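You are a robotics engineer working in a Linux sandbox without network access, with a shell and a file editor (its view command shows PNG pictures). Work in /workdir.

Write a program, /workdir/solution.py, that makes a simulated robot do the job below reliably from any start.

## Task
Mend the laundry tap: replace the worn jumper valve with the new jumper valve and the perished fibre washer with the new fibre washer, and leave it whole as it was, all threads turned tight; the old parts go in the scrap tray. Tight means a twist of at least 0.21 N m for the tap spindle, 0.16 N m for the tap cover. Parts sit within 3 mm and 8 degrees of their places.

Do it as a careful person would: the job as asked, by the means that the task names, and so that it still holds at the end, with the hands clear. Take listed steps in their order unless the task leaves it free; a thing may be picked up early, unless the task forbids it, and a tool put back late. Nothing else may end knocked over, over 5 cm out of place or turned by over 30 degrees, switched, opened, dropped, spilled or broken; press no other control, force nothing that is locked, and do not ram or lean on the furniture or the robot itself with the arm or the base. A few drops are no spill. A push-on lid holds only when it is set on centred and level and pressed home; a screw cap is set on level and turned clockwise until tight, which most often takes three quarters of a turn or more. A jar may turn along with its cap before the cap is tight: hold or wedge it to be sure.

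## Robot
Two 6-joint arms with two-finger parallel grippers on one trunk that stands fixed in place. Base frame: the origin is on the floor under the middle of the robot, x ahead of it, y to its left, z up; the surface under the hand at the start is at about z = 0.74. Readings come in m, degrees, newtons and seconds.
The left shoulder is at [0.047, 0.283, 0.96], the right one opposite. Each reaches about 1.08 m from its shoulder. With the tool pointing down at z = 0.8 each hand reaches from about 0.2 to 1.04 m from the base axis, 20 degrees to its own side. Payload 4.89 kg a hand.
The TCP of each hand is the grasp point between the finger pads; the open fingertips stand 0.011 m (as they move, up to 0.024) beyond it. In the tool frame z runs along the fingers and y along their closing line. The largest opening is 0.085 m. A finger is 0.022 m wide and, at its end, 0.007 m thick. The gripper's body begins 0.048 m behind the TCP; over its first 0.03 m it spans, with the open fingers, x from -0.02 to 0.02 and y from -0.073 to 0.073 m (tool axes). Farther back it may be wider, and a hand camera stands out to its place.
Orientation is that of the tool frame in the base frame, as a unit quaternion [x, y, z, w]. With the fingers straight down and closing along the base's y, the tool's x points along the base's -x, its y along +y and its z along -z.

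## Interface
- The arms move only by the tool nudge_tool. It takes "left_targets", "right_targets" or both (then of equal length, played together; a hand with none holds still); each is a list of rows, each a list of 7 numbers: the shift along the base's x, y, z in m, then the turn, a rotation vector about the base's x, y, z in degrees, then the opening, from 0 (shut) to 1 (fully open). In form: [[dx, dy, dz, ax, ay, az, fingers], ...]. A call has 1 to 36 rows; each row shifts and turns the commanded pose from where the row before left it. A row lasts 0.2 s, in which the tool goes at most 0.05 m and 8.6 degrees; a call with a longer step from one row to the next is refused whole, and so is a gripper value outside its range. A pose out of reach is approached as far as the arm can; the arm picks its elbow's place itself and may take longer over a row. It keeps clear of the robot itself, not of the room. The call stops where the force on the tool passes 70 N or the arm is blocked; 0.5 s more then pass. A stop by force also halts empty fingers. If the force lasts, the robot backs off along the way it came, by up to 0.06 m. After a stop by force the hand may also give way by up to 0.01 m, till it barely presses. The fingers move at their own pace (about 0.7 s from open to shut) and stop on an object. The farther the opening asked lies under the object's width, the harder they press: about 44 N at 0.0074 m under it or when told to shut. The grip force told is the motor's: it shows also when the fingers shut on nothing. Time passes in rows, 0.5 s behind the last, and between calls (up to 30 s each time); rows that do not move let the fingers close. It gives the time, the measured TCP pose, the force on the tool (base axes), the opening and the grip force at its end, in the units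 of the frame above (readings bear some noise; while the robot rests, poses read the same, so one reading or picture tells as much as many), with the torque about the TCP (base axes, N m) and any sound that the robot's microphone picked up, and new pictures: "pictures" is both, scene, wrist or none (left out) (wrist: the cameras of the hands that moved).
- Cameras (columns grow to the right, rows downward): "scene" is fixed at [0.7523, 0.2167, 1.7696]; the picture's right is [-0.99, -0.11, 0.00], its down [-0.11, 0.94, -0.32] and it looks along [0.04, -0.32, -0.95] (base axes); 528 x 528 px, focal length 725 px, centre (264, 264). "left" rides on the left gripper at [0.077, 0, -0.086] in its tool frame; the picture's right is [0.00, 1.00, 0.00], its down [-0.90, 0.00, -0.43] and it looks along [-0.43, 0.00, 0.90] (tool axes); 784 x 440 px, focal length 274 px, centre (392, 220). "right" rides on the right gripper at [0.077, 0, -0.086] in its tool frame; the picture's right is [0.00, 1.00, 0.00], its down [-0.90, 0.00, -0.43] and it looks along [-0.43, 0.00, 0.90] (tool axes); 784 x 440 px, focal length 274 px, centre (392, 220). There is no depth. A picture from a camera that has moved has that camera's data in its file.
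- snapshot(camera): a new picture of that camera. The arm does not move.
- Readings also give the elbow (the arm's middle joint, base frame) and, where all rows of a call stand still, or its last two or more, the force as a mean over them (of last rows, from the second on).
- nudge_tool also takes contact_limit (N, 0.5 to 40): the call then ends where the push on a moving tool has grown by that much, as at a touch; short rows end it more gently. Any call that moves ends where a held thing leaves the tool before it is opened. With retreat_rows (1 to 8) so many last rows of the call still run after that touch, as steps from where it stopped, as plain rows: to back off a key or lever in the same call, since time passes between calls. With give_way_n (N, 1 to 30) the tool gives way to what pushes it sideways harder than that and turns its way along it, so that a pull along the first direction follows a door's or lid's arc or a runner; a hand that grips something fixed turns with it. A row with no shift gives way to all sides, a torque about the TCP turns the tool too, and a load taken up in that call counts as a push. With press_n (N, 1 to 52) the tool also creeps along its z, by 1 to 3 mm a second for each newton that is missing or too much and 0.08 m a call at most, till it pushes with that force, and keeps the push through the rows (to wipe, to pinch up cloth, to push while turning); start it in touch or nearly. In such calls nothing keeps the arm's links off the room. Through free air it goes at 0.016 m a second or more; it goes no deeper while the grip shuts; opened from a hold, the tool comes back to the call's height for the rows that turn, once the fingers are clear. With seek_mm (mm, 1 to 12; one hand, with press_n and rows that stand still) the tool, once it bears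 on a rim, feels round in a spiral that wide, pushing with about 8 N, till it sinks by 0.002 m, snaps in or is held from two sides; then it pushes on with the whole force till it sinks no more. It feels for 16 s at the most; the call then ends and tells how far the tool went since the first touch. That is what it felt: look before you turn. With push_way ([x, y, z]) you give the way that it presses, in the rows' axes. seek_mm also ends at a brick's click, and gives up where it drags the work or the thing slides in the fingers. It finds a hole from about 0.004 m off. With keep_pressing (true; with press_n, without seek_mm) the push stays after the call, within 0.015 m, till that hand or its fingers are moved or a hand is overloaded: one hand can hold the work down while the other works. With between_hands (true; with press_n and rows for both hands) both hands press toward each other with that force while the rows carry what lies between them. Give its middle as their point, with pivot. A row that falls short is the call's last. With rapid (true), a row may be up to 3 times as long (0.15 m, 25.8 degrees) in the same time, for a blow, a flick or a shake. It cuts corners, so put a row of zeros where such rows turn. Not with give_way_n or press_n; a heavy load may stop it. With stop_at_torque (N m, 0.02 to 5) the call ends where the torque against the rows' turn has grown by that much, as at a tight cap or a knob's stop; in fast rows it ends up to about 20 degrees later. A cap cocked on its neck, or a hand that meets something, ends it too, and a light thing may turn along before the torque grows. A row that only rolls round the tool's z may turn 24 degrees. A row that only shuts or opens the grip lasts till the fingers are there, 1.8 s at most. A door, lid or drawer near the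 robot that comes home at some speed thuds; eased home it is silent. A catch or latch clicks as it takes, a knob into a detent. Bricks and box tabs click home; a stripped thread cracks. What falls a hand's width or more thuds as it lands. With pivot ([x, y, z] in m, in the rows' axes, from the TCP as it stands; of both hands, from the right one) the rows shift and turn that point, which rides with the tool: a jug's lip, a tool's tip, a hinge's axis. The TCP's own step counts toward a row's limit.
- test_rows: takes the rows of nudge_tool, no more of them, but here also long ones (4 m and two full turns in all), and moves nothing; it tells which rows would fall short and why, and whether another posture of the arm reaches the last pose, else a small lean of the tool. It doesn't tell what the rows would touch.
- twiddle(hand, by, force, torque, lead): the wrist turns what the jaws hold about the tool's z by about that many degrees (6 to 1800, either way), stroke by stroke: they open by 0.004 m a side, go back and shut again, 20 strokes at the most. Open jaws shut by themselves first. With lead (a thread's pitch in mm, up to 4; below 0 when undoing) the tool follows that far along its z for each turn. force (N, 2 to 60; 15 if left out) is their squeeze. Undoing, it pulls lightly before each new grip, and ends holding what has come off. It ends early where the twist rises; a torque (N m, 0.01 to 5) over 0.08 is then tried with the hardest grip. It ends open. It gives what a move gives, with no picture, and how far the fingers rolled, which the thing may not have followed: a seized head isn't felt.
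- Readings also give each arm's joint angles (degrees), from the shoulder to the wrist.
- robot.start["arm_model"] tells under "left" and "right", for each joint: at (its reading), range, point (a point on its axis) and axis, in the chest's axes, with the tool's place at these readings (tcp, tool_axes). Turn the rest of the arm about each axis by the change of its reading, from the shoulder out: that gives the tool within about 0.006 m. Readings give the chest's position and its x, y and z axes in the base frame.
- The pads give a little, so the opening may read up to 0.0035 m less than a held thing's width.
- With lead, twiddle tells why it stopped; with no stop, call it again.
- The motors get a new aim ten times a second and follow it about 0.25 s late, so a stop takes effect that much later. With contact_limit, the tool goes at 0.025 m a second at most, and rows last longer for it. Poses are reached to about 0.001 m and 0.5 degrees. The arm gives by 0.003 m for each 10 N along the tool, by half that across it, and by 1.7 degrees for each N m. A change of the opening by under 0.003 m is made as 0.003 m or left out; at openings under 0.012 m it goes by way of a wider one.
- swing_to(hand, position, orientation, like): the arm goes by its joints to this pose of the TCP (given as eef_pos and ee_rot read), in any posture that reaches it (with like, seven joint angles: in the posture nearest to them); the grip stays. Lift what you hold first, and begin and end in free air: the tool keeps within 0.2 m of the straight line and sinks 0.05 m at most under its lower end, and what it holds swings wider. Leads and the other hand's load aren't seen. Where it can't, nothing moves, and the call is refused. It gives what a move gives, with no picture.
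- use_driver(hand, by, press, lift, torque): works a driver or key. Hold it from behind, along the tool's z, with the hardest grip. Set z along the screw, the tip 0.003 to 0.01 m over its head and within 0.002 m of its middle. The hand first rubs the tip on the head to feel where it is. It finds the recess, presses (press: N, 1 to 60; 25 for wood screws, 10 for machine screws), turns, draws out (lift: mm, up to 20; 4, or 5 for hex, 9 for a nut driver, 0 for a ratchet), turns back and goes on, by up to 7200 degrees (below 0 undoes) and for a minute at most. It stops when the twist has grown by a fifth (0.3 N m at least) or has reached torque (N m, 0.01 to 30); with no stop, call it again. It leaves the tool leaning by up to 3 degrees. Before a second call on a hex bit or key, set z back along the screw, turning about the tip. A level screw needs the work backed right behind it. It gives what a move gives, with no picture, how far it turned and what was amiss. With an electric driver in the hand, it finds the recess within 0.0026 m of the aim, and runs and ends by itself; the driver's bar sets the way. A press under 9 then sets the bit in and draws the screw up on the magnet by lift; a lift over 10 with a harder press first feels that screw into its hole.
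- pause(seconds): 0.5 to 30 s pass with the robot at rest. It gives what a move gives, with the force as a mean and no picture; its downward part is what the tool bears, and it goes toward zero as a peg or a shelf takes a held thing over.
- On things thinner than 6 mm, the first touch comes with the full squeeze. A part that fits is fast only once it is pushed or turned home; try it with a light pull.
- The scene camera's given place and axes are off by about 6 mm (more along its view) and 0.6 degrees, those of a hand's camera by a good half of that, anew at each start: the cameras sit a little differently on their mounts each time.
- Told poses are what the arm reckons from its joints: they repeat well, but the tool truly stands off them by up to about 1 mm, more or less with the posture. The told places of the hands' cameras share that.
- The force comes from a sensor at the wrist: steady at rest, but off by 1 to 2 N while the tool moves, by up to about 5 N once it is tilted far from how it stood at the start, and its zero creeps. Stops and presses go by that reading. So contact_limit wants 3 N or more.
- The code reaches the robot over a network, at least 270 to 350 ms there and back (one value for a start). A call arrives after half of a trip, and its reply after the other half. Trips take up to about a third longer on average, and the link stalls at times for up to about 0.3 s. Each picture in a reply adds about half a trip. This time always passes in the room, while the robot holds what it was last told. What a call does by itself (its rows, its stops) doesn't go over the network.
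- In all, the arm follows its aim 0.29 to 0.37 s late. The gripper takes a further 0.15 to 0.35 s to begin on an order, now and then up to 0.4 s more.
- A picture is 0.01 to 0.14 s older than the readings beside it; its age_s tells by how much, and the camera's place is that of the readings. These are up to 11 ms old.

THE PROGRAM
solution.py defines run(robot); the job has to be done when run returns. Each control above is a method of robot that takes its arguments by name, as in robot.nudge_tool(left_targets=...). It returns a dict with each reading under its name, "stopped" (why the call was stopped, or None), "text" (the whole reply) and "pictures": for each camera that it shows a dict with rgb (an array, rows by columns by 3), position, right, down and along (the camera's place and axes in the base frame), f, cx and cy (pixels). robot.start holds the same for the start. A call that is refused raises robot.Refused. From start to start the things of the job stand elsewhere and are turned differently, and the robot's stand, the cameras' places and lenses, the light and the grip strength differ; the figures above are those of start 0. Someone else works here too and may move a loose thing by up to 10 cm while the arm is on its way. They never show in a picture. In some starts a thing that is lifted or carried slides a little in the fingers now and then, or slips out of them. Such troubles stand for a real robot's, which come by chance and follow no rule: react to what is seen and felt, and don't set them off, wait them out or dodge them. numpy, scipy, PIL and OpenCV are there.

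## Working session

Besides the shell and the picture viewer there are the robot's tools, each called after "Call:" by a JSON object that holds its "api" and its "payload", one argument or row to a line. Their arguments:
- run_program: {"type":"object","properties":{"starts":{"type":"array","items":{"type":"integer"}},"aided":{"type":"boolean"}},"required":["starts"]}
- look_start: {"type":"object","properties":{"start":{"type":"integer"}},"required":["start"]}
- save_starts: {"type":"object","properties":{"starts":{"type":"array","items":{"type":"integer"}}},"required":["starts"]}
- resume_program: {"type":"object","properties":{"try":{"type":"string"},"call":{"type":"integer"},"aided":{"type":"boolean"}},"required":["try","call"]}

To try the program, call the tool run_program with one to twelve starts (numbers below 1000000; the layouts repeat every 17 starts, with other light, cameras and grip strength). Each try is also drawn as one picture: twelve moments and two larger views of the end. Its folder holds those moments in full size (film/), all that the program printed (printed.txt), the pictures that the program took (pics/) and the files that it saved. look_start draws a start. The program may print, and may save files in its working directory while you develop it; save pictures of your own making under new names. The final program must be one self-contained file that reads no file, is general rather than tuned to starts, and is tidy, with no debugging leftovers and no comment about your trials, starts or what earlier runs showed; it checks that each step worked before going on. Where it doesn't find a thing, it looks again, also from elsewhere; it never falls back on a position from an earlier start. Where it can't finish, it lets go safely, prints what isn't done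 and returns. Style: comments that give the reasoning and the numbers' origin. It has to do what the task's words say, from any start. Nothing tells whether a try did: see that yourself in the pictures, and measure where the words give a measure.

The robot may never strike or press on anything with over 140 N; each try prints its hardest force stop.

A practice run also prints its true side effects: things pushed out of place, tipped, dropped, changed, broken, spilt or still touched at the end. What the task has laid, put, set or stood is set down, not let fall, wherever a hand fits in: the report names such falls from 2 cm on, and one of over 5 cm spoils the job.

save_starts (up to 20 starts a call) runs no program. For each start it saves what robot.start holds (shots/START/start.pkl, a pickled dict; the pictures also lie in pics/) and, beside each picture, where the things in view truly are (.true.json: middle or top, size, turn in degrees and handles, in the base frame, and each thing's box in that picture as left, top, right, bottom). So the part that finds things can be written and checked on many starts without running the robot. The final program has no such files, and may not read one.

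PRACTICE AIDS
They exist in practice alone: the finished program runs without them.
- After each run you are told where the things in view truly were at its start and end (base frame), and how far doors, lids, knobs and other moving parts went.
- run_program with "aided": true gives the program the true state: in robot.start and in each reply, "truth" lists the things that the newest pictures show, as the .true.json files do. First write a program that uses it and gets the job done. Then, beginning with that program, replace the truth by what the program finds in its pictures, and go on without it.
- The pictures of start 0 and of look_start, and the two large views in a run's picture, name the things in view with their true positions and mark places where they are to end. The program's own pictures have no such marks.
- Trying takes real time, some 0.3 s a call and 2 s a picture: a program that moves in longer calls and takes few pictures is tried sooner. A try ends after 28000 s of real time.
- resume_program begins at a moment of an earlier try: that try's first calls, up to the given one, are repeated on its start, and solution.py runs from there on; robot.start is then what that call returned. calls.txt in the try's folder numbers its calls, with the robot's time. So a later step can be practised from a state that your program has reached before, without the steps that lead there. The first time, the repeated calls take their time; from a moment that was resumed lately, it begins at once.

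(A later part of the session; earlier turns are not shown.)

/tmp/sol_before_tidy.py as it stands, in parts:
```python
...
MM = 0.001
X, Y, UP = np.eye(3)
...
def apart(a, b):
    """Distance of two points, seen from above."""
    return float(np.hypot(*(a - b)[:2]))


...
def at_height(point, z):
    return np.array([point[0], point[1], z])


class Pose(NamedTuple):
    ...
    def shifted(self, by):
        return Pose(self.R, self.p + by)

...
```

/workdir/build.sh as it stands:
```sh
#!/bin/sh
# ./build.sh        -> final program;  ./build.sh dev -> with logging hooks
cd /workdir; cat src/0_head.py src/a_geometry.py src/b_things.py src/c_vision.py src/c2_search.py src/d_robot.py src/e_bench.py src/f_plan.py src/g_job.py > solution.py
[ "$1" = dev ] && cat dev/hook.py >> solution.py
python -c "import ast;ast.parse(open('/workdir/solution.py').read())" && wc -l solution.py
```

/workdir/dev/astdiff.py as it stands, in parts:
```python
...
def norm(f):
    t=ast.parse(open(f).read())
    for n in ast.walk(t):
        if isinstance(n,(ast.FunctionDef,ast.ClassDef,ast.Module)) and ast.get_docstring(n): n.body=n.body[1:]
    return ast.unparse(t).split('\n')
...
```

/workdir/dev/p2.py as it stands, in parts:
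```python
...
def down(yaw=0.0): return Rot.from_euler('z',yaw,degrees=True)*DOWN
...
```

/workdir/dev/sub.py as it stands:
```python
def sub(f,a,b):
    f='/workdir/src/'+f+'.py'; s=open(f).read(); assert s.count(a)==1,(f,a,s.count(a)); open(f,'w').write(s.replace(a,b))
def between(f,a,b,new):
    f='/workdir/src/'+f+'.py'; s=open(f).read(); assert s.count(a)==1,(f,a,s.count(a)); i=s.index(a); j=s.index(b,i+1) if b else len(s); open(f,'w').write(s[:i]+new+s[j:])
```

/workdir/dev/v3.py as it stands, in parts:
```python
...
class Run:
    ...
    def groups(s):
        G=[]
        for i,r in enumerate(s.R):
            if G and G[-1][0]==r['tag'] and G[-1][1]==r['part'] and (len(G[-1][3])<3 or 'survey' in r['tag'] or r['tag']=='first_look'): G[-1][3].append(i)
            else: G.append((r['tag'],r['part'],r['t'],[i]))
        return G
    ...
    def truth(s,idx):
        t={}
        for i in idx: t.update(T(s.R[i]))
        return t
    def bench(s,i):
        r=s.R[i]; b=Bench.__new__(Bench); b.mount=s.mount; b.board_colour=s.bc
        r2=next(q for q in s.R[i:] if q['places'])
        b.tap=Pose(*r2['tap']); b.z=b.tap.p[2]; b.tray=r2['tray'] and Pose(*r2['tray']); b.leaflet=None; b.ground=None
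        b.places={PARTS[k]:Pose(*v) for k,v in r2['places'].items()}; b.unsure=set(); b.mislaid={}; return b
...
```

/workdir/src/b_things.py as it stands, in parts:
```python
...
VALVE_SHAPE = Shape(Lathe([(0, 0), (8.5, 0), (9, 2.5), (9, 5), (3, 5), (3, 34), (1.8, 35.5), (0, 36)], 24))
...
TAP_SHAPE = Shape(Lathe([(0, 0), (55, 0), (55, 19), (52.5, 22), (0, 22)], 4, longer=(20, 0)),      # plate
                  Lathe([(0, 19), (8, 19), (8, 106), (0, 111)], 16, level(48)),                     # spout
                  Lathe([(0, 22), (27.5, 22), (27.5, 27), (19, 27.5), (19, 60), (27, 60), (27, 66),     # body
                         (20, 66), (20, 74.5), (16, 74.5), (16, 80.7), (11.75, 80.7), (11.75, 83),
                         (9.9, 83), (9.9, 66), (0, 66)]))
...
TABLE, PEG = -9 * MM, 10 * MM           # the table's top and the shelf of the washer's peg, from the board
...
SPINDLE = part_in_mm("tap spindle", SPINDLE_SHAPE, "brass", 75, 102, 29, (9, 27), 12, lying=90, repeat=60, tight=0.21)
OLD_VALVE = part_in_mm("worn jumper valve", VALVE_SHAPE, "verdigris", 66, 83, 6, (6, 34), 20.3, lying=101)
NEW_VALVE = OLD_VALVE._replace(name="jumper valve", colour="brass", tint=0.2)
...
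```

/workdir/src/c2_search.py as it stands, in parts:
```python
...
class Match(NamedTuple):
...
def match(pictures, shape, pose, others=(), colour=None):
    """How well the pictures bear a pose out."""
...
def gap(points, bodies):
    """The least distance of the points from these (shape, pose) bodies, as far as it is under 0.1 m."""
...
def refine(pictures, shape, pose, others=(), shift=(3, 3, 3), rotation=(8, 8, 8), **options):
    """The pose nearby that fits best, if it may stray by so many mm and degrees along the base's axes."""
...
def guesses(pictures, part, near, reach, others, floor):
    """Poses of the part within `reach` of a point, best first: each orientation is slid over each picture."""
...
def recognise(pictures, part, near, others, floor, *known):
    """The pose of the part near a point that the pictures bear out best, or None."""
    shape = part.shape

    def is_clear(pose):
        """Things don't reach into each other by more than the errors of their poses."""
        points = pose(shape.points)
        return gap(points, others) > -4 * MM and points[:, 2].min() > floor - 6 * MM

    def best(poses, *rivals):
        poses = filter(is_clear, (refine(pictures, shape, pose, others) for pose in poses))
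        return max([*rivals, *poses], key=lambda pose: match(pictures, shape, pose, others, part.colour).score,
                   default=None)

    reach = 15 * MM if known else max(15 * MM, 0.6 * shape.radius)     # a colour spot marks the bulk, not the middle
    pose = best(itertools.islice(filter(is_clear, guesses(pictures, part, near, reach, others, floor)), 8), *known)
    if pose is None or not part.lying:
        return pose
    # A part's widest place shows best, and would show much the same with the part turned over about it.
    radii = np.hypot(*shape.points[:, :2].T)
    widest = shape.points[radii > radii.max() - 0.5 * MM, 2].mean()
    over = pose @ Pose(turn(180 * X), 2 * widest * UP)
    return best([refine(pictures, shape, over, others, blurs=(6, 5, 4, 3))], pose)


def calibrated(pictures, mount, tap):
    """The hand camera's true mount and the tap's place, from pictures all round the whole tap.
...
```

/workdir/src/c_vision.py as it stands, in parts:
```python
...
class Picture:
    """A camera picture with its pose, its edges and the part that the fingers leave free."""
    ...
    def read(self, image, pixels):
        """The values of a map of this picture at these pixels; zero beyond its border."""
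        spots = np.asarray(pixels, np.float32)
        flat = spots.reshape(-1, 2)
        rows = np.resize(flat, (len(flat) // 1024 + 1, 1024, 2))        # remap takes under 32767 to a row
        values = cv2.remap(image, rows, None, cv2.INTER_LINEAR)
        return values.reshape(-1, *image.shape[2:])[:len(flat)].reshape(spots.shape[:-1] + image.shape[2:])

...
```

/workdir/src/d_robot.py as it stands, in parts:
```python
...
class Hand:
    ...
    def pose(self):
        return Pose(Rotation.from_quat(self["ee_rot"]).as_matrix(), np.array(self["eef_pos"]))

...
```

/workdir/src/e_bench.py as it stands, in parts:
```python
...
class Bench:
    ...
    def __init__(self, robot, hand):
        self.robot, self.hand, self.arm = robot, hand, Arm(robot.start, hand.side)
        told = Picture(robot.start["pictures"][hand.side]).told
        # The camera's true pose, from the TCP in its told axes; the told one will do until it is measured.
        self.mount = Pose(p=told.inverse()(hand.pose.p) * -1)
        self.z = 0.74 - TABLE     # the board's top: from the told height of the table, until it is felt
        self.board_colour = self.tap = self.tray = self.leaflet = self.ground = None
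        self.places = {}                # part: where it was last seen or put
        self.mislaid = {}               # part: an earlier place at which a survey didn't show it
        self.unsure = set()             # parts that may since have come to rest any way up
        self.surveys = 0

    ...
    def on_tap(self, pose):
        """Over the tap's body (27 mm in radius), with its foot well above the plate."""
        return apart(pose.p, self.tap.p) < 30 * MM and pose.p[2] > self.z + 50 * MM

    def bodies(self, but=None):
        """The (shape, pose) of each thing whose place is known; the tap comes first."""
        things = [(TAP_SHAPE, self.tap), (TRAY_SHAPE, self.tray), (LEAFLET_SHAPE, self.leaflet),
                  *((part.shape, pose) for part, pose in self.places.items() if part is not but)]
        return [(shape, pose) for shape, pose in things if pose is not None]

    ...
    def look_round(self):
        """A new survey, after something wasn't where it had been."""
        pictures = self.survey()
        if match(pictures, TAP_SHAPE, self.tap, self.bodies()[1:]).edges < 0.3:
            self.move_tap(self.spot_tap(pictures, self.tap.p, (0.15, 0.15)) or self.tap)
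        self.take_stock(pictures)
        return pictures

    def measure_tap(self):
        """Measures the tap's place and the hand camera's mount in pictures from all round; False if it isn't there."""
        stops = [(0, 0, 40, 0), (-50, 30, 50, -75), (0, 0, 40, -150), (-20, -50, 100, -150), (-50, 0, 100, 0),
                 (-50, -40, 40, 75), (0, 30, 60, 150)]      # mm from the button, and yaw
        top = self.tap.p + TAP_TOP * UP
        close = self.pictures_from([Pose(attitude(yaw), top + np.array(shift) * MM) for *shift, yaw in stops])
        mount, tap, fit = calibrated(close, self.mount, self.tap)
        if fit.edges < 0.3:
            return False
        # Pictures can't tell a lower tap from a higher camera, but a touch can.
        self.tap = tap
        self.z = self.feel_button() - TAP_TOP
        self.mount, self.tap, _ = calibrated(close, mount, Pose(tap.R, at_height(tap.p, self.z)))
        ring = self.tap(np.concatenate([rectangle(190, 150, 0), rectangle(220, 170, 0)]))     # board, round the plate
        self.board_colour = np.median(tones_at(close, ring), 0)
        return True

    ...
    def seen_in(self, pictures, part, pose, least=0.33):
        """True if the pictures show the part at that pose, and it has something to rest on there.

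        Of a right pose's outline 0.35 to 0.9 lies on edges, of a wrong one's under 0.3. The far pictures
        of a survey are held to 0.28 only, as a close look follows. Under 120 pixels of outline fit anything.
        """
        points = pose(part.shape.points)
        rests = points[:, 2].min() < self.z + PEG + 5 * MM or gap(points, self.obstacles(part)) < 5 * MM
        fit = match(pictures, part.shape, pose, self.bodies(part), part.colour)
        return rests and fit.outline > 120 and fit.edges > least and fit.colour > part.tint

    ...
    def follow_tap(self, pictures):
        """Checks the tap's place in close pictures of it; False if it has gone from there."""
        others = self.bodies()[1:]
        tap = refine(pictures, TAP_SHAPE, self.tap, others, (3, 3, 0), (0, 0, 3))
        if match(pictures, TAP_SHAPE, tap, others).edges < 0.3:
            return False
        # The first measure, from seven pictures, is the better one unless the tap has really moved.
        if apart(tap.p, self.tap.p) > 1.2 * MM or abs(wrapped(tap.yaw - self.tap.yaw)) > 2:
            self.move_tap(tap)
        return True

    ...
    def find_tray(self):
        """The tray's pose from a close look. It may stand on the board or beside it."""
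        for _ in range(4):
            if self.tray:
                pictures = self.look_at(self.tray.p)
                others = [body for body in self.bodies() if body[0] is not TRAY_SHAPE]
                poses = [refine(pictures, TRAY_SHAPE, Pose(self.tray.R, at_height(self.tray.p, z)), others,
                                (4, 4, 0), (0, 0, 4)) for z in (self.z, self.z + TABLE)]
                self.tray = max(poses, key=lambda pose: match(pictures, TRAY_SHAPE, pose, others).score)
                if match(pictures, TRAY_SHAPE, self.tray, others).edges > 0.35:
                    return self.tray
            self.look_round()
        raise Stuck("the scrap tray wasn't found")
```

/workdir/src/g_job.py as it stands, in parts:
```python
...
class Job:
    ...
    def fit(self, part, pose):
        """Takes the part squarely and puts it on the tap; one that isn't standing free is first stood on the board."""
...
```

```bash
cd /workdir; grep -E "seen\?|follow|calibr" runs/046_start606/log.txt | cut -c1-150; cat dev/v3.py; cat runs/045_start606/pics/234_right.json; sed -n '225,241p' runs/045_start606/calls.txt
```

```text
  48.7 calibrated [-6.9 -35.2 -112.2] [0.8199 -0.1184 0.7490] -0.1 0.39
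  57.5 calibrated [-7.0 -35.1 -112.0] [0.8199 -0.1184 0.7488] 0.1 0.39
  57.5    seen? True fibre washer [895.14 0.72 1528.93 0.97] at [-265.5 50.9 9.3] tilt 1 yaw -1 ERR [-0.6 0.4 -0.4] true tilt 0
  57.5    seen? True jumper valve [457.99 0.61 606.57 0.83] at [-254.6 108.0 -0.3] tilt 1 yaw 3 ERR [-0.6 0.9 -0.6] true tilt 0
  57.5    seen? False jumper valve [213.55 0.27 174.09 0.00] at [-480.6 86.9 43.0] tilt 125 yaw -69 ERR [-235.1 -8.5 14.5] true tilt 0
  57.5    seen? True jumper valve [338.85 0.34 324.26 0.33] at [-486.5 88.4 4.7] tilt 95 yaw 152 ERR [-214.8 -18.8 -15.0] true tilt 0
  57.5    seen? False jumper valve [248.19 0.25 375.86 0.35] at [-371.4 72.8 28.7] tilt 139 yaw -30 ERR [-126.7 -27.2 -2.9] true tilt 0
  75.6    seen? True jumper valve [573.16 0.55 1521.86 0.86] at [-253.7 107.2 -0.4] tilt 0 yaw -1 ERR [0.2 -0.1 -0.7] true tilt 0
  75.6    seen? True jumper valve [581.11 0.55 1522.74 0.85] at [-253.6 107.2 -0.4] tilt 0 yaw -3 ERR [0.2 -0.2 -0.7] true tilt 0
  86.4    follow [-0.2 -0.6] -0.0 0.41
  86.4    seen? True tap button [430.52 0.48 2116.32 0.96] at [-0.2 -0.3 135.2] tilt 6 yaw -0 ERR [-0.1 -0.2 -1.0] true tilt 0
 123.0    seen? True tap button [375.53 0.64 1408.17 0.92] at [-99.8 -99.0 -1.4] tilt 4 yaw 3 ERR [-0.4 -0.3 -1.6] true tilt 0
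 132.3    follow [-0.0 -0.4] -0.0 0.41
 132.3    seen? True cross handle [2027.92 0.38 8194.18 0.99] at [0.3 0.4 115.7] tilt 0 yaw 0 ERR [0.2 0.0 -0.5] true tilt 0
 163.2    seen? True cross handle [1717.82 0.39 6393.06 0.86] at [-158.3 -63.5 -1.1] tilt 1 yaw -1 ERR [-0.4 -0.7 -1.3] true tilt 0
 172.9    follow [-0.3 -0.1] 0.1 0.39
 172.9    seen? True tap cover [3100.38 0.48 17711.71 0.79] at [0.1 0.7 66.0] tilt 1 yaw -3 ERR [-0.0 0.0 -0.2] true tilt 0
 279.3    seen? True tap cover [3137.69 0.49 17068.37 0.64] at [-37.8 -116.9 -0.2] tilt 0 yaw 147 ERR [0.2 -0.4 -0.4] true tilt 0
 288.6    follow [0.0 -0.4] -0.1 0.40
 288.6    seen? True tap spindle [1568.78 0.48 6196.69 0.95] at [0.1 -0.0 75.0] tilt 0 yaw -0 ERR [0.1 -0.4 -0.2] true tilt 0
 390.6    seen? True tap spindle [1313.06 0.50 5687.19 0.97] at [-121.8 -2.8 -0.0] tilt 0 yaw 150 ERR [0.0 -0.1 -0.2] true tilt 0
 400.1    follow [-0.1 -0.2] -0.0 0.40
 400.1    seen? True worn jumper valve [421.75 0.37 1440.83 0.88] at [-0.1 -0.0 65.8] tilt 0 yaw 2 ERR [-0.0 -0.4 -0.5] true tilt 0
 443.5    seen? True worn jumper valve [584.67 0.59 1580.25 0.92] at [-261.4 -49.0 3.4] tilt 0 yaw -1 ERR [0.5 -0.3 -0.9] true tilt 0
 463.1    follow [-0.2 -0.2] 0.0 0.41
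 463.1    seen? True perished fibre washer [1128.61 0.51 4463.91 0.90] at [-0.0 0.1 79.6] tilt 1 yaw 5 ERR [-0.1 -0.3 -1.1] true tilt 0
 512.6    seen? True perished fibre washer [727.78 0.87 3167.66 0.88] at [-261.7 -92.2 1.7] tilt 0 yaw -49 ERR [0.2 -0.5 -2.0] true tilt 0
 531.9    seen? True jumper valve [564.75 0.55 1547.01 0.89] at [-253.8 107.1 -0.4] tilt 0 yaw 1 ERR [0.0 -0.2 -0.7] true tilt 0
 567.1    follow [0.0 0.1] 0.1 0.39
 567.1    seen? True jumper valve [432.26 0.41 1587.19 0.81] at [0.3 0.5 66.3] tilt 1 yaw 1 ERR [0.1 0.2 -0.0] true tilt 0
 567.1    seen? True jumper valve [432.26 0.41 1587.19 0.81] at [0.3 0.5 66.3] tilt 1 yaw 1 ERR [0.1 0.2 -0.0] true tilt 0
 579.4    seen? True fibre washer [1105.29 0.64 3367.50 0.94] at [-264.8 50.2 9.4] tilt 0 yaw -0 ERR [0.1 -0.1 -0.3] true tilt 0
 579.4    seen? True fibre washer [1105.38 0.64 3368.07 0.94] at [-264.8 50.2 9.4] tilt 1 yaw -1 ERR [0.1 -0.2 -0.3] true tilt 0
 628.3    follow [0.1 0.2] 0.0 0.39
 628.3    seen? True fibre washer [1188.89 0.57 4418.08 0.88] at [0.4 0.8 80.3] tilt 1 yaw -1 ERR [0.3 0.4 -0.4] true tilt 0
 628.3    seen? True fibre washer [1188.89 0.57 4418.08 0.88] at [0.4 0.8 80.3] tilt 1 yaw -1 ERR [0.3 0.4 -0.4] true tilt 0
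 639.4    seen? True tap spindle [1309.98 0.52 5661.85 0.93] at [-121.9 -2.5 -0.3] tilt 0 yaw 150 ERR [-0.1 0.1 -0.5] true tilt 0
 649.0    follow [0.1 -0.1] -0.0 0.39
 649.0    seen? True jumper valve [444.72 0.37 1508.07 0.83] at [0.3 0.4 66.3] tilt 1 yaw -1 ERR [0.1 -0.1 0.0] true tilt 0
 649.0    seen? True jumper valve [444.72 0.37 1508.07 0.83] at [0.3 0.4 66.3] tilt 1 yaw -1 ERR [0.1 -0.1 0.0] true tilt 0
 660.0    follow [-0.0 -0.0] -0.0 0.40
 660.0    seen? True fibre washer [1141.55 0.59 4354.02 0.87] at [0.3 0.7 80.0] tilt 1 yaw 3 ERR [0.2 0.3 -0.7] true tilt 0
 660.0    seen? True fibre washer [1147.87 0.59 4407.34 0.87] at [0.2 0.6 80.1] tilt 1 yaw -124 ERR [0.1 0.2 -0.6] true tilt 0
 781.0    follow [-0.0 -0.3] -0.0 0.40
 781.0    seen? True tap spindle [1551.02 0.47 6181.42 0.80] at [0.1 0.2 74.9] tilt 0 yaw 56 ERR [-0.1 -0.2 -0.3] true tilt 0
 790.7    seen? True tap cover [3117.01 0.48 17070.28 0.65] at [-37.3 -117.1 -0.2] tilt 0 yaw -2 ERR [-0.3 0.4 -0.4] true tilt 0
 912.8    follow [-0.0 -0.0] 0.2 0.36
 912.8    seen? True tap cover [3134.04 0.48 17761.12 0.79] at [-0.2 0.2 66.5] tilt 1 yaw -94 ERR [-0.0 -0.3 0.3] true tilt 0
 923.0    seen? True cross handle [1726.13 0.38 6400.11 0.87] at [-158.3 -63.5 -0.8] tilt 1 yaw -1 ERR [-0.4 -0.7 -1.0] true tilt 0
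 954.7    follow [-0.1 -0.6] 0.0 0.40
 954.7    seen? True cross handle [2033.80 0.40 8270.05 0.99] at [0.2 -0.3 115.8] tilt 0 yaw 0 ERR [0.2 0.3 -0.4] true tilt 0
 954.7    seen? True cross handle [2033.80 0.40 8270.05 0.99] at [0.2 -0.3 115.8] tilt 0 yaw 0 ERR [0.2 0.3 -0.4] true tilt 0
 981.0    seen? True tap button [374.85 0.61 1404.23 0.97] at [-100.0 -99.5 -1.3] tilt 3 yaw -2 ERR [-0.3 0.3 -1.5] true tilt 0
1061.2    follow [-0.0 -0.8] -0.0 0.40
1061.2    seen? True tap button [427.41 0.52 2116.69 0.96] at [0.1 0.1 135.3] tilt 3 yaw 3 ERR [0.1 0.0 -0.9] true tilt 0
1071.7    seen? True worn jumper valve [585.67 0.59 1584.91 0.90] at [-261.2 -48.9 3.7] tilt 0 yaw 0 ERR [-0.3 -0.3 -0.6] true tilt 0
1090.1    seen? True perished fibre washer [727.82 0.89 3167.81 0.88] at [-261.3 -92.0 1.5] tilt 0 yaw 5 ERR [-0.4 -0.4 -2.2] true tilt 0
import sys,time,os; sys.path.insert(0,'/workdir/dev')
from ds import *
for f in ('a_geometry','b_things','c_vision','c2_search','d_robot','e_bench','f_plan'): exec(compile(open(f'/workdir/src/{f}.py').read(),f,'exec'))
PARTS={p.name:p for p in (BUTTON,HANDLE,COVER,SPINDLE,OLD_VALVE,NEW_VALVE,OLD_WASHER,NEW_WASHER)}
class Run:
    def __init__(s,d):
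        s.d=d=glob.glob('/workdir/runs/'+d)[0]; s.R=rec(d)
        fs=sorted(f for f in glob.glob(d+'/pics/*.png') if not os.path.basename(f).startswith('000_'))
        assert len(fs)==len(s.R),(len(fs),len(s.R))
        for r,f in zip(s.R,fs): r['file']=f
        last=s.R[-1]; s.mount=Pose(*last['mount']); s.bc=last['bc']
    def pic(s,r):
        if isinstance(r,int): r=s.R[r]
        p=dict(r['pic'],rgb=np.array(Image.open(r['file']).convert('RGB')))
        if r['cam']=='scene': return Picture(p)
        return Picture(p,s.mount,Pose(Rotation.from_quat(r['R']).as_matrix(),np.array(r['p'])),r['w'],s.bc)
    def groups(s):
        G=[]
        for i,r in enumerate(s.R):
            if G and G[-1][0]==r['tag'] and G[-1][1]==r['part'] and (len(G[-1][3])<3 or 'survey' in r['tag'] or r['tag']=='first_look'): G[-1][3].append(i)
            else: G.append((r['tag'],r['part'],r['t'],[i]))
        return G
    def at(s,t):
        "the group of pictures that ends last before time t"
        return [g for g in s.groups() if s.R[g[3][-1]]['t']<=t+0.05][-1][3]
    def pics(s,idx): return [s.pic(i) for i in idx]
    def truth(s,idx):
        t={}
        for i in idx: t.update(T(s.R[i]))
        return t
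    def bench(s,i):
        r=s.R[i]; b=Bench.__new__(Bench); b.mount=s.mount; b.board_colour=s.bc
        r2=next(q for q in s.R[i:] if q['places'])
        b.tap=Pose(*r2['tap']); b.z=b.tap.p[2]; b.tray=r2['tray'] and Pose(*r2['tray']); b.leaflet=None; b.ground=None
        b.places={PARTS[k]:Pose(*v) for k,v in r2['places'].items()}; b.unsure=set(); b.mislaid={}; return b
def overlay(p,shape,pose,others=(),half=None,out=300,raw=False):
    c=pose(shape.middle); u,v=p.project(c); half=half or int(shape.radius*1.25*p.f/p.camera.inverse()(c)[2])+6; sc=out/2/half
    M=np.array([[sc,0,-(u-half)*sc],[0,sc,-(v-half)*sc]]); im=cv2.warpAffine(p.rgb,M,(out,out),flags=cv2.INTER_CUBIC)
    if raw: return im
    pts,n,l=outline_points(p,shape,pose,others)
    if len(pts):
        px=p.project(pose(pts)); o,s=edges_near(p,px,n,0.8)
        for q,k in zip(px*sc+M[:,2],s): cv2.circle(im,(int(q[0]*8),int(q[1]*8)),8,(0,255,0) if k>0.35 else (255,0,255),-1,cv2.LINE_AA,3)
    return im
def label(im,t): cv2.putText(im,t,(2,11),0,0.38,(255,255,255),1,cv2.LINE_AA); return im
np.set_printoptions(precision=2,suppress=True,linewidth=200)
import json
def full_bench(r,i):
    "bench as at record i, with ground/leaflet from the first survey and the arm"
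    b=r.bench(i); G=r.groups(); sv=r.pics(G[1][3]); keep=b.places; tray=b.tray
    b.places={p:q for p,q in keep.items() if b.on_tap(q)}; b.take_stock(sv); b.places=keep; b.tray=tray or b.tray
    st=int(r.d.split('start')[-1]); f=[x for x in glob.glob('/workdir/shots/*/start.pkl') if int(x.split('/')[-2])%17==st%17]
    b.arm=Arm(pickle.load(open(f[0],'rb')),'right'); return b,sv
{"position": [0.8697, -0.2015, 0.978], "right": [-0.8636, -0.5042, -0.0017], "down": [-0.4554, 0.7784, 0.4319], "along": [-0.2164, 0.3737, -0.9019], "f": 273.7, "cx": 392.0, "cy": 220.0, "age_s": 0.034}225 455.0 s nudge_tool
226 455.3 s snapshot
227 458.0 s nudge_tool
228 458.3 s snapshot
229 462.8 s nudge_tool
230 463.1 s snapshot
231 464.5 s nudge_tool
232 465.7 s nudge_tool
233 466.9 s nudge_tool
234 469.3 s nudge_tool
235 471.2 s nudge_tool
236 473.2 s nudge_tool
237 475.9 s nudge_tool
238 477.5 s nudge_tool
239 480.4 s pause
240 484.2 s nudge_tool
241 484.6 s snapshot
```

```bash
cd /workdir; sed -n '252,263p' runs/045_start606/calls.txt; cat > solution.py <<'E'
def run(robot):
    print('\n'.join(l for l in robot.start['text'].split('\n') if l.startswith(('right','time','stop','heard'))))
    r=robot.pause(seconds=1)
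    print('\n'.join(l for l in r['text'].split('\n') if l.startswith(('right_op','right_gr','time','stop','heard'))))
    raise SystemError('probe only')
E
```

```text
252 507.6 s nudge_tool
253 508.0 s snapshot
254 509.4 s nudge_tool
255 511.9 s nudge_tool
256 514.2 s nudge_tool
257 515.8 s nudge_tool
258 519.4 s nudge_tool
259 520.9 s nudge_tool
260 522.5 s nudge_tool
261 524.0 s nudge_tool
262 527.7 s nudge_tool
263 528.1 s snapshot
```

Call:
{"api": "resume_program", "payload": {
  "try": "045_start606",
  "call": 235,
  "aided": true
}}

```text
start 606: the program crashed; ended at 473 s after 1 calls; force stops 0; side effects: tap valve worn is still touched; picture: runs/047_start606/film.png
truly, at the start (base frame, m): jumper valve middle [0.566, -0.011, 0.767], turned -72.0 degrees; fibre washer middle [0.555, -0.068, 0.76], turned -180.0 degrees; cross handle middle [0.82, -0.118, 0.875], turned -180.0 degrees; tap cover middle [0.82, -0.118, 0.838], turned 180.0 degrees; tap button middle [0.82, -0.118, 0.891], turned -180.0 degrees; tap scrap top [0.558, -0.198, 0.753], turned 180.0 degrees; tap leaflet middle [0.714, -0.429, 0.873], turned 172.0 degrees; scrap tray middle [0.558, -0.198, 0.76], turned 180.0 degrees; apricot towel middle [0.364, -0.12, 0.759], its own corners [[0.454, -0.034, 0.747], [0.271, -0.038, 0.747], [0.283, -0.215, 0.792], [0.456, -0.222, 0.747]], 30% lying open; towel basket middle [0.365, -0.128, 0.757], turned -180.0 degrees
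truly, at the end (base frame, m): jumper valve middle [0.566, -0.011, 0.767], turned -72.0 degrees; fibre washer middle [0.555, -0.068, 0.76], turned -180.0 degrees; cross handle middle [0.785, -0.235, 0.759], turned -180.0 degrees; tap spindle middle [0.698, -0.125, 0.783], turned 90.0 degrees; tap cover middle [0.662, -0.187, 0.772], turned 86.0 degrees; tap button middle [0.72, -0.217, 0.755], turned -180.0 degrees; worn jumper valve middle [0.82, -0.119, 0.833], turned 179.0 degrees; perished fibre washer middle [0.82, -0.119, 0.831], turned -176.0 degrees; tap scrap top [0.558, -0.198, 0.753], turned -180.0 degrees; tap body middle [0.839, -0.118, 0.79], turned 180.0 degrees; tap board middle [0.82, -0.143, 0.753], turned -180.0 degrees; scrap tray middle [0.558, -0.198, 0.76], turned -180.0 degrees; tap leaflet middle [0.714, -0.429, 0.873], turned 172.0 degrees
time_s: 471.2
right_eef_pos: [0.8197, -0.1185, 0.8743]
right_ee_rot: [-0.001, 1.0, -0.002, 0.001]
right_force: [-0.8, -0.9, 5.8]
right_mean force: [-0.74, -0.44, 3.09]
right_wrist_torque: [0.02, 0.04, -0.02]
right_opening: 0.0
right_grasp_force: 25.0
right_joint angles: [12.3, 51.0, 0.0, 55.4, 106.5, 90.2, 12.2]
right_elbow: [0.3808, -0.343, 1.227]
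right joints allow a turn about the tool's z of: [160.0, -180.0]
time_s: 473.0
right_opening: 0.0
right_grasp_force: 24.7
Traceback (most recent call last):
  File "solution.py", line 5, in run
    raise SystemError('probe only')
SystemError: probe only
```

```bash
cd /workdir; ./build.sh; python - <<'E'
import glob,re,numpy as np
rows=[]
for f in sorted(glob.glob('runs/0[34]*/log.txt')):
    L=open(f).read().split('\n')
    cal=[float(l.split()[-1]) for l in L if ' calibrated ' in l]
    if not cal: continue
    fol=[float(l.split()[-1]) for l in L if ' follow ' in l]
    d={}
    for l in L:
        m=re.search(r'seen\? (\w+) (.*?) \[(\S+) (\S+) (\S+) (\S+)\] at \[(\S+) (\S+) (\S+)\] tilt (\d+).*ERR \[(\S+) (\S+) (\S+)\]',l)
        if not m: continue
        err=np.linalg.norm([float(m[k]) for k in (11,12,13)])
        on=abs(float(m[7]))<3 and abs(float(m[8]))<3
        if err<2.5 and on and int(m[10])<6: d.setdefault(m[2],[]).append(float(m[4]))
    rows.append((cal[-1],f.split('/')[1],min(fol,default=0),*[min(d.get(k,[9])) for k in ('worn jumper valve','jumper valve','cross handle','tap spindle','tap cover')]))
rows.sort()
for r in rows[:30]+rows[-6:]: print(r)
print(len(rows))
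E
```

```text
1895 solution.py
(0.38, '032_start206', 0.37, 0.4, 0.42, 0.39, 0.5, 0.52)
(0.39, '030_start21', 0.4, 0.38, 0.38, 0.39, 0.48, 0.51)
(0.39, '032_start213', 0, 9, 9, 9, 9, 9)
(0.39, '033_start247', 0.41, 0.41, 9, 0.42, 0.53, 0.5)
(0.39, '034_start255', 0.4, 0.4, 0.42, 0.34, 0.47, 0.47)
(0.39, '046_start606', 0.36, 0.37, 0.37, 0.38, 0.47, 0.48)
(0.41, '030_start22', 0.39, 0.42, 0.42, 0.44, 0.52, 0.49)
(0.41, '030_start23', 0.41, 0.43, 0.41, 0.37, 0.5, 0.51)
(0.41, '032_start219', 0.42, 0.44, 0.46, 0.43, 0.57, 0.52)
(0.41, '033_start249', 0.39, 0.44, 0.47, 0.44, 0.53, 0.54)
(0.41, '035_start273', 0.39, 0.43, 0.42, 0.41, 0.5, 0.44)
(0.41, '043_start350', 0.37, 0.43, 0.44, 0.41, 0.5, 0.51)
(0.41, '043_start368', 0.39, 0.45, 0.39, 0.42, 0.48, 0.51)
(0.41, '044_start503', 0.39, 0.41, 0.42, 0.4, 0.48, 0.52)
(0.42, '032_start217', 0, 9, 9, 9, 9, 9)
(0.42, '033_start242', 0.42, 0.47, 0.47, 0.46, 0.53, 0.55)
(0.42, '033_start245', 0.41, 0.45, 9, 0.43, 0.57, 0.49)
(0.42, '034_start257', 0.39, 0.39, 0.39, 0.43, 0.49, 0.51)
(0.43, '030_start32', 0.43, 0.46, 0.43, 0.44, 0.54, 0.52)
(0.43, '033_start240', 0.43, 0.47, 0.47, 0.48, 0.54, 0.56)
(0.43, '033_start248', 0.45, 0.48, 0.46, 0.43, 0.52, 0.5)
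(0.43, '033_start250', 0.42, 0.43, 0.44, 0.46, 0.52, 0.51)
(0.43, '043_start374', 0.43, 0.42, 0.43, 0.39, 0.5, 0.49)
(0.43, '043_start393', 0.44, 0.43, 0.43, 0.42, 0.52, 0.5)
(0.43, '044_start500', 0.45, 0.4, 0.46, 0.37, 0.53, 0.5)
(0.43, '044_start504', 0.45, 0.43, 9, 0.42, 0.5, 0.52)
(0.43, '044_start505', 0.43, 0.4, 0.46, 0.39, 0.46, 0.51)
(0.44, '033_start243', 0.42, 0.49, 0.49, 0.47, 0.56, 0.52)
(0.44, '035_start275', 0.43, 0.44, 0.47, 0.41, 0.53, 0.52)
(0.45, '030_start17', 0.42, 0.48, 0.47, 0.49, 0.55, 0.57)
(0.52, '043_start331', 0.52, 9, 9, 0.49, 0.61, 0.56)
(0.52, '044_start507', 0.48, 0.46, 0.52, 0.5, 0.55, 0.55)
(0.53, '035_start267', 0.52, 9, 9, 0.53, 0.6, 0.55)
(0.53, '043_start355', 0.51, 0.55, 0.53, 0.53, 0.58, 0.57)
(0.53, '043_start378', 0.51, 0.45, 0.52, 0.51, 0.58, 0.57)
(0.53, '044_start510', 0.51, 0.51, 0.48, 0.51, 0.58, 0.54)
80
```

```bash
cd /workdir; cat > dev/t_bore.py <<'E'
import sys; exec(open('/workdir/dev/v3.py').read())
BL=float(sys.argv[1])
def blurred(r,i):
    q=r.R[i]; rgb=np.array(Image.open(q['file']).convert('RGB'))
    if BL: rgb=np.uint8(np.clip(cv2.GaussianBlur(rgb.astype(np.float32),(0,0),BL)+np.random.default_rng(i).normal(0,2,rgb.shape),0,255))
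    return Picture(dict(q['pic'],rgb=rgb),r.mount,Pose(Rotation.from_quat(q['R']).as_matrix(),np.array(q['p'])),q['w'],r.bc)
for d in sys.argv[2:]:
    r=Run(d)
    for tag,pn,t,idx in r.groups():
        if tag!='look_closely' or len(idx)!=3: continue
        b=r.bench(idx[0]); tr=r.truth(idx)
        for part in (OLD_VALVE,NEW_VALVE):
            if pn not in (part.name,) and not (pn=='tap spindle' and part is NEW_VALVE): continue
            if part.name not in tr or part not in b.places or SPINDLE in b.places and b.on_tap(b.places[SPINDLE]): continue
            seat=b.seat(part)
            if np.linalg.norm(seat(part.shape.middle)-tr[part.name]['centre'])>3*MM: continue
            if apart(np.mean([r.R[i]['p'] for i in idx],0),b.tap.p)>0.02: continue
            P=[blurred(r,i) for i in idx]; o=b.bodies(part)
            true=refine(P,part.shape,seat,o); m=match(P,part.shape,true,o,part.colour)
            rec_=recognise(P,part,seat(part.shape.middle),o,b.z+TABLE,true); m2=match(P,part.shape,rec_,o,part.colour)
            up=refine(P,part.shape,seat.shifted(15*MM*UP),o); m3=match(P,part.shape,up,o,part.colour)
            print(d,'%4.0f'%t,part.name[:4],'true',np.array(m),'%.0f'%m.score,'| up',(up.p-seat.p)[2].round(3),np.array(m3),'%.0f'%m3.score,'| rec',(rec_.p-seat.p)/MM,'%.0f'%rec_.tilt,'%.0f'%m2.score,flush=True)
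E
timeout 550 python -u dev/t_bore.py 0 046_start606 034_start255 043_start350 043_start368 044_start503 044_start500 043_start355 044_start510
```

```text
046_start606  394 worn true [ 421.75    0.37 1440.83    0.88] 107 | up 0.012 [ 668.09    0.36 2309.75    0.62] 103 | rec [-0.07 -0.01 -0.21] 0 107
046_start606  561 jump true [ 432.35    0.41 1554.21    0.82] 120 | up 0.011 [ 650.31    0.3  2308.18    0.79] 101 | rec [0.35 0.52 0.3 ] 1 120
034_start255  509 worn true [ 446.51    0.4  1556.21    0.81] 114 | up 0.011 [ 660.3     0.37 2397.43    0.62] 106 | rec [ 0.21 -0.76 -0.15] 0 119
034_start255  664 jump true [ 427.95    0.43 1606.61    0.84] 132 | up 0.011 [ 664.35    0.28 2365.77    0.77] 81 | rec [ 0.5  -0.11 -0.15] 1 132
043_start350  483 worn true [ 442.01    0.43 1630.62    0.82] 133 | up 0.011 [ 673.11    0.38 2442.73    0.62] 113 | rec [-0.15  0.55  0.08] 0 136
043_start350  646 jump true [ 452.75    0.43 1641.03    0.82] 136 | up 0.012 [ 725.84    0.3  2518.99    0.74] 98 | rec [-0.09 -0.16  0.39] 0 136
043_start368  418 worn true [ 446.99    0.45 1701.77    0.83] 145 | up 0.012 [ 702.39    0.37 2612.5     0.6 ] 113 | rec [0.23 0.   0.14] 0 146
043_start368  591 jump true [ 457.13    0.39 1674.6     0.81] 118 | up 0.012 [ 716.9     0.3  2586.26    0.77] 104 | rec [-0.15  0.62  0.6 ] 0 119
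044_start503  727 worn true [ 411.12    0.41 1486.9     0.81] 110 | up 0.012 [ 639.01    0.4  2212.89    0.65] 127 | rec [-0.1  -1.25 -0.05] 0 110
044_start503  778 worn true [ 413.93    0.42 1472.58    0.83] 119 | up 0.012 [ 657.21    0.38 2218.03    0.61] 112 | rec [-0.47 -0.43  0.15] 0 119
044_start503  938 jump true [ 411.78    0.43 1459.95    0.83] 120 | up 0.012 [ 644.12    0.32 2182.64    0.78] 105 | rec [-0.59  0.32  0.18] 0 120
044_start500  472 worn true [ 461.15    0.4  1671.14    0.83] 123 | up 0.012 [ 712.3     0.32 2697.12    0.56] 66 | rec [0.06 0.59 0.24] 0 130
044_start500  623 jump true [ 457.39    0.44 1688.31    0.84] 145 | up 0.012 [ 720.11    0.27 2630.21    0.74] 77 | rec [ 0.4  -0.13  0.45] 0 146
043_start355  457 worn true [ 435.18    0.55 1593.69    0.86] 188 | up 0.012 [ 685.25    0.33 2457.88    0.61] 81 | rec [-0.04 -0.58  0.78] 0 188
043_start355  619 jump true [ 444.2     0.53 1538.56    0.85] 177 | up 0.013 [ 701.23    0.28 2451.59    0.7 ] 71 | rec [ 0.43 -0.17  0.54] 0 177
044_start510  623 worn true [ 453.21    0.51 1555.52    0.8 ] 163 | up 0.013 [ 689.33    0.29 2577.68    0.57] 47 | rec [0.07 0.06 0.22] 0 171
044_start510  789 jump true [ 454.66    0.54 1597.41    0.77] 176 | up 0.012 [ 711.09    0.29 2483.3     0.71] 77 | rec [0.2  0.18 0.49] 0 176
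```

```bash
cd /workdir; python - <<'E'
import glob,re,numpy as np
good=[];bad=[]
for f in sorted(glob.glob('runs/0[34]*/log.txt')):
    L=open(f).read().split('\n')
    cal=[float(l.split()[-1]) for l in L if ' calibrated ' in l]
    if not cal: continue
    stock={l.split()[0] for l in L if ' stock ' in l}
    for l in L:
        m=re.search(r'seen\? (\w+) (.*?) \[(\S+) (\S+) (\S+) (\S+)\] at \[(\S+) (\S+) (\S+)\] tilt (\d+).*ERR \[(\S+) (\S+) (\S+)\] true tilt (\d+)',l)
        if not m or l.split()[0] in stock: continue
        err=np.linalg.norm([float(m[k]) for k in (11,12,13)]); e=float(m[4]); c=float(m[6])
        tint={'jumper valve':0.2,'perished fibre washer':0.65}.get(m[2],0.3)
        dt=abs(int(m[10])-int(m[14]))
        if 'washer' in m[2] or 'handle' in m[2]: dt=min(dt,abs(180-int(m[10])-int(m[14])))
        row=(round(e/cal[-1],2),e,cal[-1],c,f.split('/')[1],l.split()[0],m[2],round(err),m[10],m[14],m[7],m[8],m[9])
        if err<3 and dt<12: good.append(row)
        elif err>6 and c>tint: bad.append(row)
good.sort(); bad.sort(reverse=True)
print(len(good),len(bad))
for r in good[:25]: print(r)
print()
for r in [b for b in bad if b[4]!='044_start504'][:40]: print(r)
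E
```

```text
2900 160
(0.19, 0.09, 0.47, 0.46, '044_start506', '179.2', 'cross handle', 2, '2', '0', '-1.0', '0.2', '117.1')
(0.3, 0.16, 0.53, 0.0, '044_start510', '138.1', 'tap button', 2, '6', '0', '-0.4', '2.6', '136.2')
(0.7, 0.35, 0.5, 0.69, '035_start274', '992.6', 'cross handle', 1, '2', '0', '-133.6', '-42.5', '-0.6')
(0.75, 0.39, 0.52, 0.79, '043_start331', '729.2', 'worn jumper valve', 1, '36', '37', '-2.6', '0.3', '71.2')
(0.77, 0.4, 0.52, 0.8, '043_start331', '858.8', 'worn jumper valve', 1, '36', '37', '-2.6', '0.5', '70.9')
(0.78, 0.32, 0.41, 0.79, '044_start503', '446.6', 'tap spindle', 1, '89', '90', '-64.1', '-71.0', '14.7')
(0.78, 0.32, 0.41, 0.79, '044_start503', '446.6', 'tap spindle', 1, '89', '90', '-64.1', '-71.0', '14.7')
(0.78, 0.32, 0.41, 0.79, '044_start503', '474.3', 'tap spindle', 1, '90', '90', '-64.0', '-71.0', '14.1')
(0.78, 0.32, 0.41, 0.79, '044_start503', '474.3', 'tap spindle', 1, '90', '90', '-64.1', '-71.1', '14.3')
(0.78, 0.32, 0.41, 0.84, '044_start503', '446.6', 'tap spindle', 2, '89', '90', '-64.1', '-71.5', '13.4')
(0.78, 0.38, 0.49, 0.88, '044_start511', '1562.9', 'cross handle', 1, '8', '0', '-29.2', '-88.4', '-0.6')
(0.79, 0.41, 0.52, 0.84, '043_start331', '502.9', 'worn jumper valve', 1, '37', '37', '-2.4', '0.6', '71.7')
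(0.79, 0.41, 0.52, 0.87, '044_start507', '776.1', 'perished fibre washer', 2, '2', '6', '-0.3', '-1.2', '80.4')
(0.8, 0.33, 0.41, 0.79, '044_start503', '544.6', 'tap spindle', 2, '90', '90', '-63.9', '-71.0', '13.8')
(0.8, 0.33, 0.41, 0.79, '044_start503', '544.6', 'tap spindle', 2, '90', '90', '-63.9', '-71.0', '13.8')
(0.8, 0.39, 0.49, 0.81, '044_start508', '84.8', 'jumper valve', 2, '57', '54', '-325.1', '6.1', '-3.5')
(0.82, 0.4, 0.49, 0.46, '044_start508', '705.5', 'worn jumper valve', 3, '107', '101', '-216.6', '-128.9', '12.5')
(0.82, 0.4, 0.49, 0.82, '044_start508', '84.8', 'jumper valve', 1, '56', '54', '-325.2', '6.1', '-3.7')
(0.82, 0.4, 0.49, 0.83, '035_start270', '77.5', 'jumper valve', 2, '44', '54', '-325.2', '6.4', '-4.2')
(0.82, 0.41, 0.5, 0.8, '035_start274', '373.7', 'worn jumper valve', 0, '1', '0', '0.2', '-0.6', '66.3')
(0.83, 0.39, 0.47, 0.84, '044_start506', '1326.9', 'cross handle', 2, '2', '180', '-35.2', '-113.8', '-1.3')
(0.84, 0.36, 0.43, 0.56, '044_start505', '1225.6', 'jumper valve', 1, '102', '101', '-72.1', '-118.4', '8.4')
(0.84, 0.42, 0.5, 0.86, '034_start253', '75.7', 'jumper valve', 1, '51', '54', '-324.3', '6.6', '-3.0')
(0.84, 0.42, 0.5, 0.86, '034_start253', '75.7', 'jumper valve', 1, '51', '54', '-324.3', '6.6', '-3.0')
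(0.85, 0.35, 0.41, 0.82, '044_start503', '614.9', 'tap spindle', 2, '89', '90', '-63.8', '-70.9', '13.3')

(1.62, 0.63, 0.39, 1.0, '033_start247', '784.3', 'jumper valve', 206, '90', '0', '-218.5', '-58.3', '-0.8')
(1.46, 0.7, 0.48, 0.86, '034_start252', '329.4', 'tap button', 19, '179', '180', '55.7', '-201.1', '1.9')
(1.44, 0.69, 0.48, 0.92, '034_start252', '164.1', 'tap button', 276, '179', '0', '-17.1', '-232.8', '1.2')
(1.44, 0.69, 0.48, 0.92, '034_start252', '164.1', 'tap button', 276, '179', '0', '-17.1', '-232.8', '1.2')
(1.36, 0.72, 0.53, 0.71, '044_start510', '228.4', 'tap button', 234, '180', '0', '20.8', '-180.7', '1.5')
(1.34, 0.71, 0.53, 0.69, '044_start510', '176.5', 'tap button', 233, '177', '0', '-21.1', '-179.2', '1.4')
(1.32, 0.7, 0.53, 0.69, '044_start510', '176.5', 'tap button', 233, '179', '0', '-21.1', '-179.0', '1.2')
(1.12, 0.48, 0.43, 0.61, '033_start248', '72.9', 'jumper valve', 30, '171', '0', '-134.7', '-95.1', '5.5')
(0.89, 0.42, 0.47, 0.87, '044_start506', '257.7', 'cross handle', 257, '5', '0', '-9.3', '-223.2', '-10.2')
(0.89, 0.42, 0.47, 0.87, '044_start506', '257.7', 'cross handle', 257, '4', '0', '-9.1', '-223.2', '-10.4')
(0.86, 0.37, 0.43, 0.79, '033_start248', '731.5', 'tap spindle', 31, '178', '0', '-65.8', '-50.7', '59.4')
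(0.86, 0.37, 0.43, 0.79, '033_start248', '731.5', 'tap spindle', 31, '178', '0', '-65.8', '-50.7', '59.4')
(0.74, 0.29, 0.39, 1.0, '033_start247', '784.3', 'jumper valve', 248, '116', '0', '-304.6', '-34.4', '16.4')
(0.73, 0.36, 0.49, 0.67, '044_start511', '1252.3', 'tap cover', 9, '19', '0', '-119.4', '-58.4', '-1.7')
(0.72, 0.28, 0.39, 0.91, '033_start247', '748.7', 'jumper valve', 249, '101', '0', '-307.1', '-32.0', '6.1')
(0.7, 0.3, 0.43, 0.61, '033_start248', '781.9', 'tap spindle', 31, '90', '90', '-172.7', '22.6', '12.8')
(0.69, 0.27, 0.39, 0.98, '033_start247', '868.5', 'jumper valve', 243, '107', '0', '-302.6', '-31.5', '23.0')
(0.69, 0.27, 0.39, 0.39, '033_start247', '784.3', 'jumper valve', 230, '176', '0', '-264.3', '-52.7', '26.3')
(0.67, 0.26, 0.39, 0.71, '033_start247', '784.3', 'jumper valve', 245, '147', '0', '-259.0', '-88.0', '15.6')
(0.64, 0.28, 0.44, 0.44, '035_start275', '1219.6', 'tap button', 12, '168', '180', '-87.9', '-118.4', '22.1')
(0.64, 0.25, 0.39, 1.0, '033_start247', '748.7', 'jumper valve', 248, '95', '0', '-306.3', '-31.8', '5.1')
(0.64, 0.25, 0.39, 0.25, '033_start247', '784.3', 'jumper valve', 69, '36', '0', '2.0', '3.1', '74.0')
(0.63, 0.33, 0.52, 0.61, '035_start271', '982.0', 'fibre washer', 8, '7', '0', '-111.2', '21.5', '5.6')
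(0.63, 0.26, 0.41, 0.97, '044_start503', '474.3', 'tap spindle', 266, '108', '90', '-292.5', '-144.6', '9.2')
(0.62, 0.24, 0.39, 0.93, '033_start247', '816.9', 'jumper valve', 251, '114', '0', '-307.5', '-33.5', '12.1')
(0.62, 0.24, 0.39, 0.93, '033_start247', '816.9', 'jumper valve', 251, '114', '0', '-307.5', '-33.5', '12.1')
(0.61, 0.25, 0.41, 0.95, '044_start503', '474.3', 'tap spindle', 265, '109', '90', '-292.1', '-142.6', '15.5')
(0.59, 0.23, 0.39, 0.99, '033_start247', '784.3', 'jumper valve', 231, '36', '0', '-226.4', '-134.1', '14.9')
(0.59, 0.23, 0.39, 0.87, '033_start247', '784.3', 'jumper valve', 195, '88', '0', '-218.9', '-28.5', '20.1')
(0.56, 0.23, 0.41, 0.84, '044_start503', '474.3', 'tap spindle', 197, '106', '90', '-231.9', '-20.7', '14.5')
(0.56, 0.23, 0.41, 0.76, '044_start503', '474.3', 'tap spindle', 265, '107', '90', '-294.0', '-21.2', '14.8')
(0.56, 0.23, 0.41, 0.75, '044_start503', '474.3', 'tap spindle', 203, '106', '90', '-233.1', '-143.5', '10.0')
(0.56, 0.22, 0.39, 0.99, '033_start247', '806.8', 'jumper valve', 205, '87', '0', '-218.5', '-57.2', '1.1')
(0.56, 0.22, 0.39, 0.62, '033_start247', '784.3', 'jumper valve', 249, '162', '0', '-274.2', '-89.6', '25.9')
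(0.52, 0.26, 0.5, 0.68, '044_start502', '400.8', 'tap cover', 9, '0', '7', '-0.0', '0.4', '67.7')
(0.51, 0.2, 0.39, 0.99, '033_start247', '784.3', 'jumper valve', 284, '55', '0', '-298.7', '-135.4', '14.3')
(0.51, 0.2, 0.39, 0.8, '033_start247', '879.0', 'jumper valve', 286, '106', '0', '-308.8', '-132.4', '12.7')
(0.51, 0.2, 0.39, 0.23, '033_start247', '784.3', 'jumper valve', 454, '60', '0', '-479.9', '83.8', '9.5')
(0.47, 0.2, 0.43, 0.31, '044_start505', '1188.6', 'jumper valve', 16, '74', '101', '-55.5', '-102.6', '1.5')
(0.46, 0.22, 0.48, 1.0, '035_start266', '324.6', 'tap cover', 373, '105', '0', '67.2', '-275.7', '23.1')
```

```bash
cd /workdir; cat > /tmp/e3.py <<'EOF'
exec(open('/workdir/dev/sub.py').read())
between('c2_search','    def is_clear(pose):','    def best(poses','''    def is_possible(pose):
        """Things don't reach into each other by more than the errors of their poses."""
        points = pose(shape.points)
        room, height = gap(points, others), points[:, 2].min() - floor
        # The tap's rim looks just like the disc of a valve in mid-bore; but such a valve would slide on down.
        hovers = (shape is VALVE_SHAPE and height > 60 * MM
                  and gap(points - 8 * MM * UP, others) > min(room, 0) - 1 * MM)
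        return room > -4 * MM and height > -6 * MM and not hovers

''')
sub('c2_search','poses = filter(is_clear, (refine','poses = filter(is_possible, (refine')
sub('c2_search','''    pose = best(itertools.islice(filter(is_clear, guesses(pictures, part, near, reach, others, floor)), 8), *known)
''','''    pose = best(itertools.islice(filter(is_possible, guesses(pictures, part, near, reach, others, floor)), 8), *known)
''')
sub('e_bench','''        self.board_colour = self.tap = self.tray = self.leaflet = self.ground = None
''','''        self.board_colour = self.tap = self.tray = self.leaflet = self.ground = None
        self.sharpness = 1              # of the hand's camera: less where it shows edges worse than most do
''')
sub('e_bench','''        self.mount, self.tap, _ = calibrated(close, mount, Pose(tap.R, at_height(tap.p, self.z)))
''','''        self.mount, self.tap, fit = calibrated(close, mount, Pose(tap.R, at_height(tap.p, self.z)))
        self.sharpness = min(fit.edges / 0.44, 1)       # an ordinary camera shows that share of the tap's outline
''')
sub('e_bench','''return rests and fit.outline > 120 and fit.edges > least and fit.colour > part.tint''','''return rests and fit.outline > 120 and fit.edges > least * self.sharpness and fit.colour > part.tint''')
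sub('e_bench','''        if match(pictures, TAP_SHAPE, tap, others).edges < 0.3:
''','''        if match(pictures, TAP_SHAPE, tap, others).edges < 0.3 * self.sharpness:
''')
sub('e_bench','''        if match(pictures, TAP_SHAPE, self.tap, self.bodies()[1:]).edges < 0.3:
''','''        if match(pictures, TAP_SHAPE, self.tap, self.bodies()[1:]).edges < 0.3 * self.sharpness:
''')
sub('e_bench','''.edges > 0.35:
''','''.edges > 0.35 * self.sharpness:
''')
EOF
python /tmp/e3.py; sed -i 's/b.unsure=set(); b.mislaid={};/b.unsure=set(); b.mislaid={}; b.sharpness=1;/' dev/v3.py; grep -n is_clear src/*.py; (timeout 280 python -u dev/t_bore.py 0.6 046_start606 034_start255 043_start350 > /tmp/o1 2>&1 &  timeout 280 python -u dev/t_bore.py 0.6 043_start368 044_start503 044_start500 > /tmp/o2 2>&1; wait); cat /tmp/o1 /tmp/o2
```

```text
046_start606  394 worn true [ 442.79    0.33 1378.18    0.88] 91 | up 0.011 [ 655.77    0.37 2307.73    0.63] 108 | rec [-0.12 -0.   -0.28] 1 91
046_start606  561 jump true [ 432.43    0.39 1572.      0.81] 108 | up 0.011 [ 641.28    0.29 2357.46    0.79] 96 | rec [0.33 0.54 0.33] 0 108
034_start255  509 worn true [ 441.05    0.37 1537.59    0.79] 98 | up 0.011 [ 665.01    0.37 2358.48    0.62] 108 | rec [ 0.28 -0.73 -0.24] 0 103
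034_start255  664 jump true [ 430.97    0.41 1606.72    0.84] 121 | up 0.011 [ 665.02    0.26 2369.64    0.77] 73 | rec [ 0.52 -0.1  -0.14] 1 121
043_start350  483 worn true [ 453.6     0.41 1611.99    0.82] 123 | up 0.011 [ 679.78    0.38 2446.98    0.6 ] 110 | rec [-0.19  0.49  0.06] 0 124
043_start350  646 jump true [ 452.72    0.41 1640.86    0.83] 128 | up 0.012 [ 701.01    0.29 2579.89    0.74] 91 | rec [-0.09 -0.16  0.38] 0 128
043_start368  418 worn true [ 457.54    0.4  1650.13    0.82] 124 | up 0.012 [ 718.41    0.38 2542.09    0.61] 125 | rec [0.16 0.02 0.04] 0 126
043_start368  591 jump true [ 447.86    0.4  1688.94    0.81] 119 | up 0.012 [ 700.05    0.29 2623.63    0.78] 104 | rec [-0.16  0.65  0.57] 0 119
044_start503  727 worn true [ 407.88    0.38 1468.95    0.81] 98 | up 0.012 [ 636.92    0.4  2220.91    0.62] 120 | rec [-0.1  -1.17 -0.15] 0 98
044_start503  778 worn true [ 413.76    0.39 1471.63    0.8 ] 104 | up 0.012 [ 645.97    0.39 2224.02    0.61] 115 | rec [-0.43 -0.43  0.08] 0 104
044_start503  938 jump true [ 411.83    0.41 1459.88    0.83] 112 | up 0.012 [ 637.34    0.3  2202.12    0.78] 92 | rec [-0.62  0.33  0.16] 0 112
044_start500  472 worn true [ 451.87    0.39 1723.64    0.81] 118 | up 0.012 [ 701.63    0.33 2613.95    0.58] 74 | rec [0.04 0.6  0.18] 0 118
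044_start500  623 jump true [ 460.47    0.41 1688.33    0.84] 134 | up 0.012 [ 710.87    0.27 2679.56    0.75] 80 | rec [ 0.37 -0.11  0.45] 0 134
```

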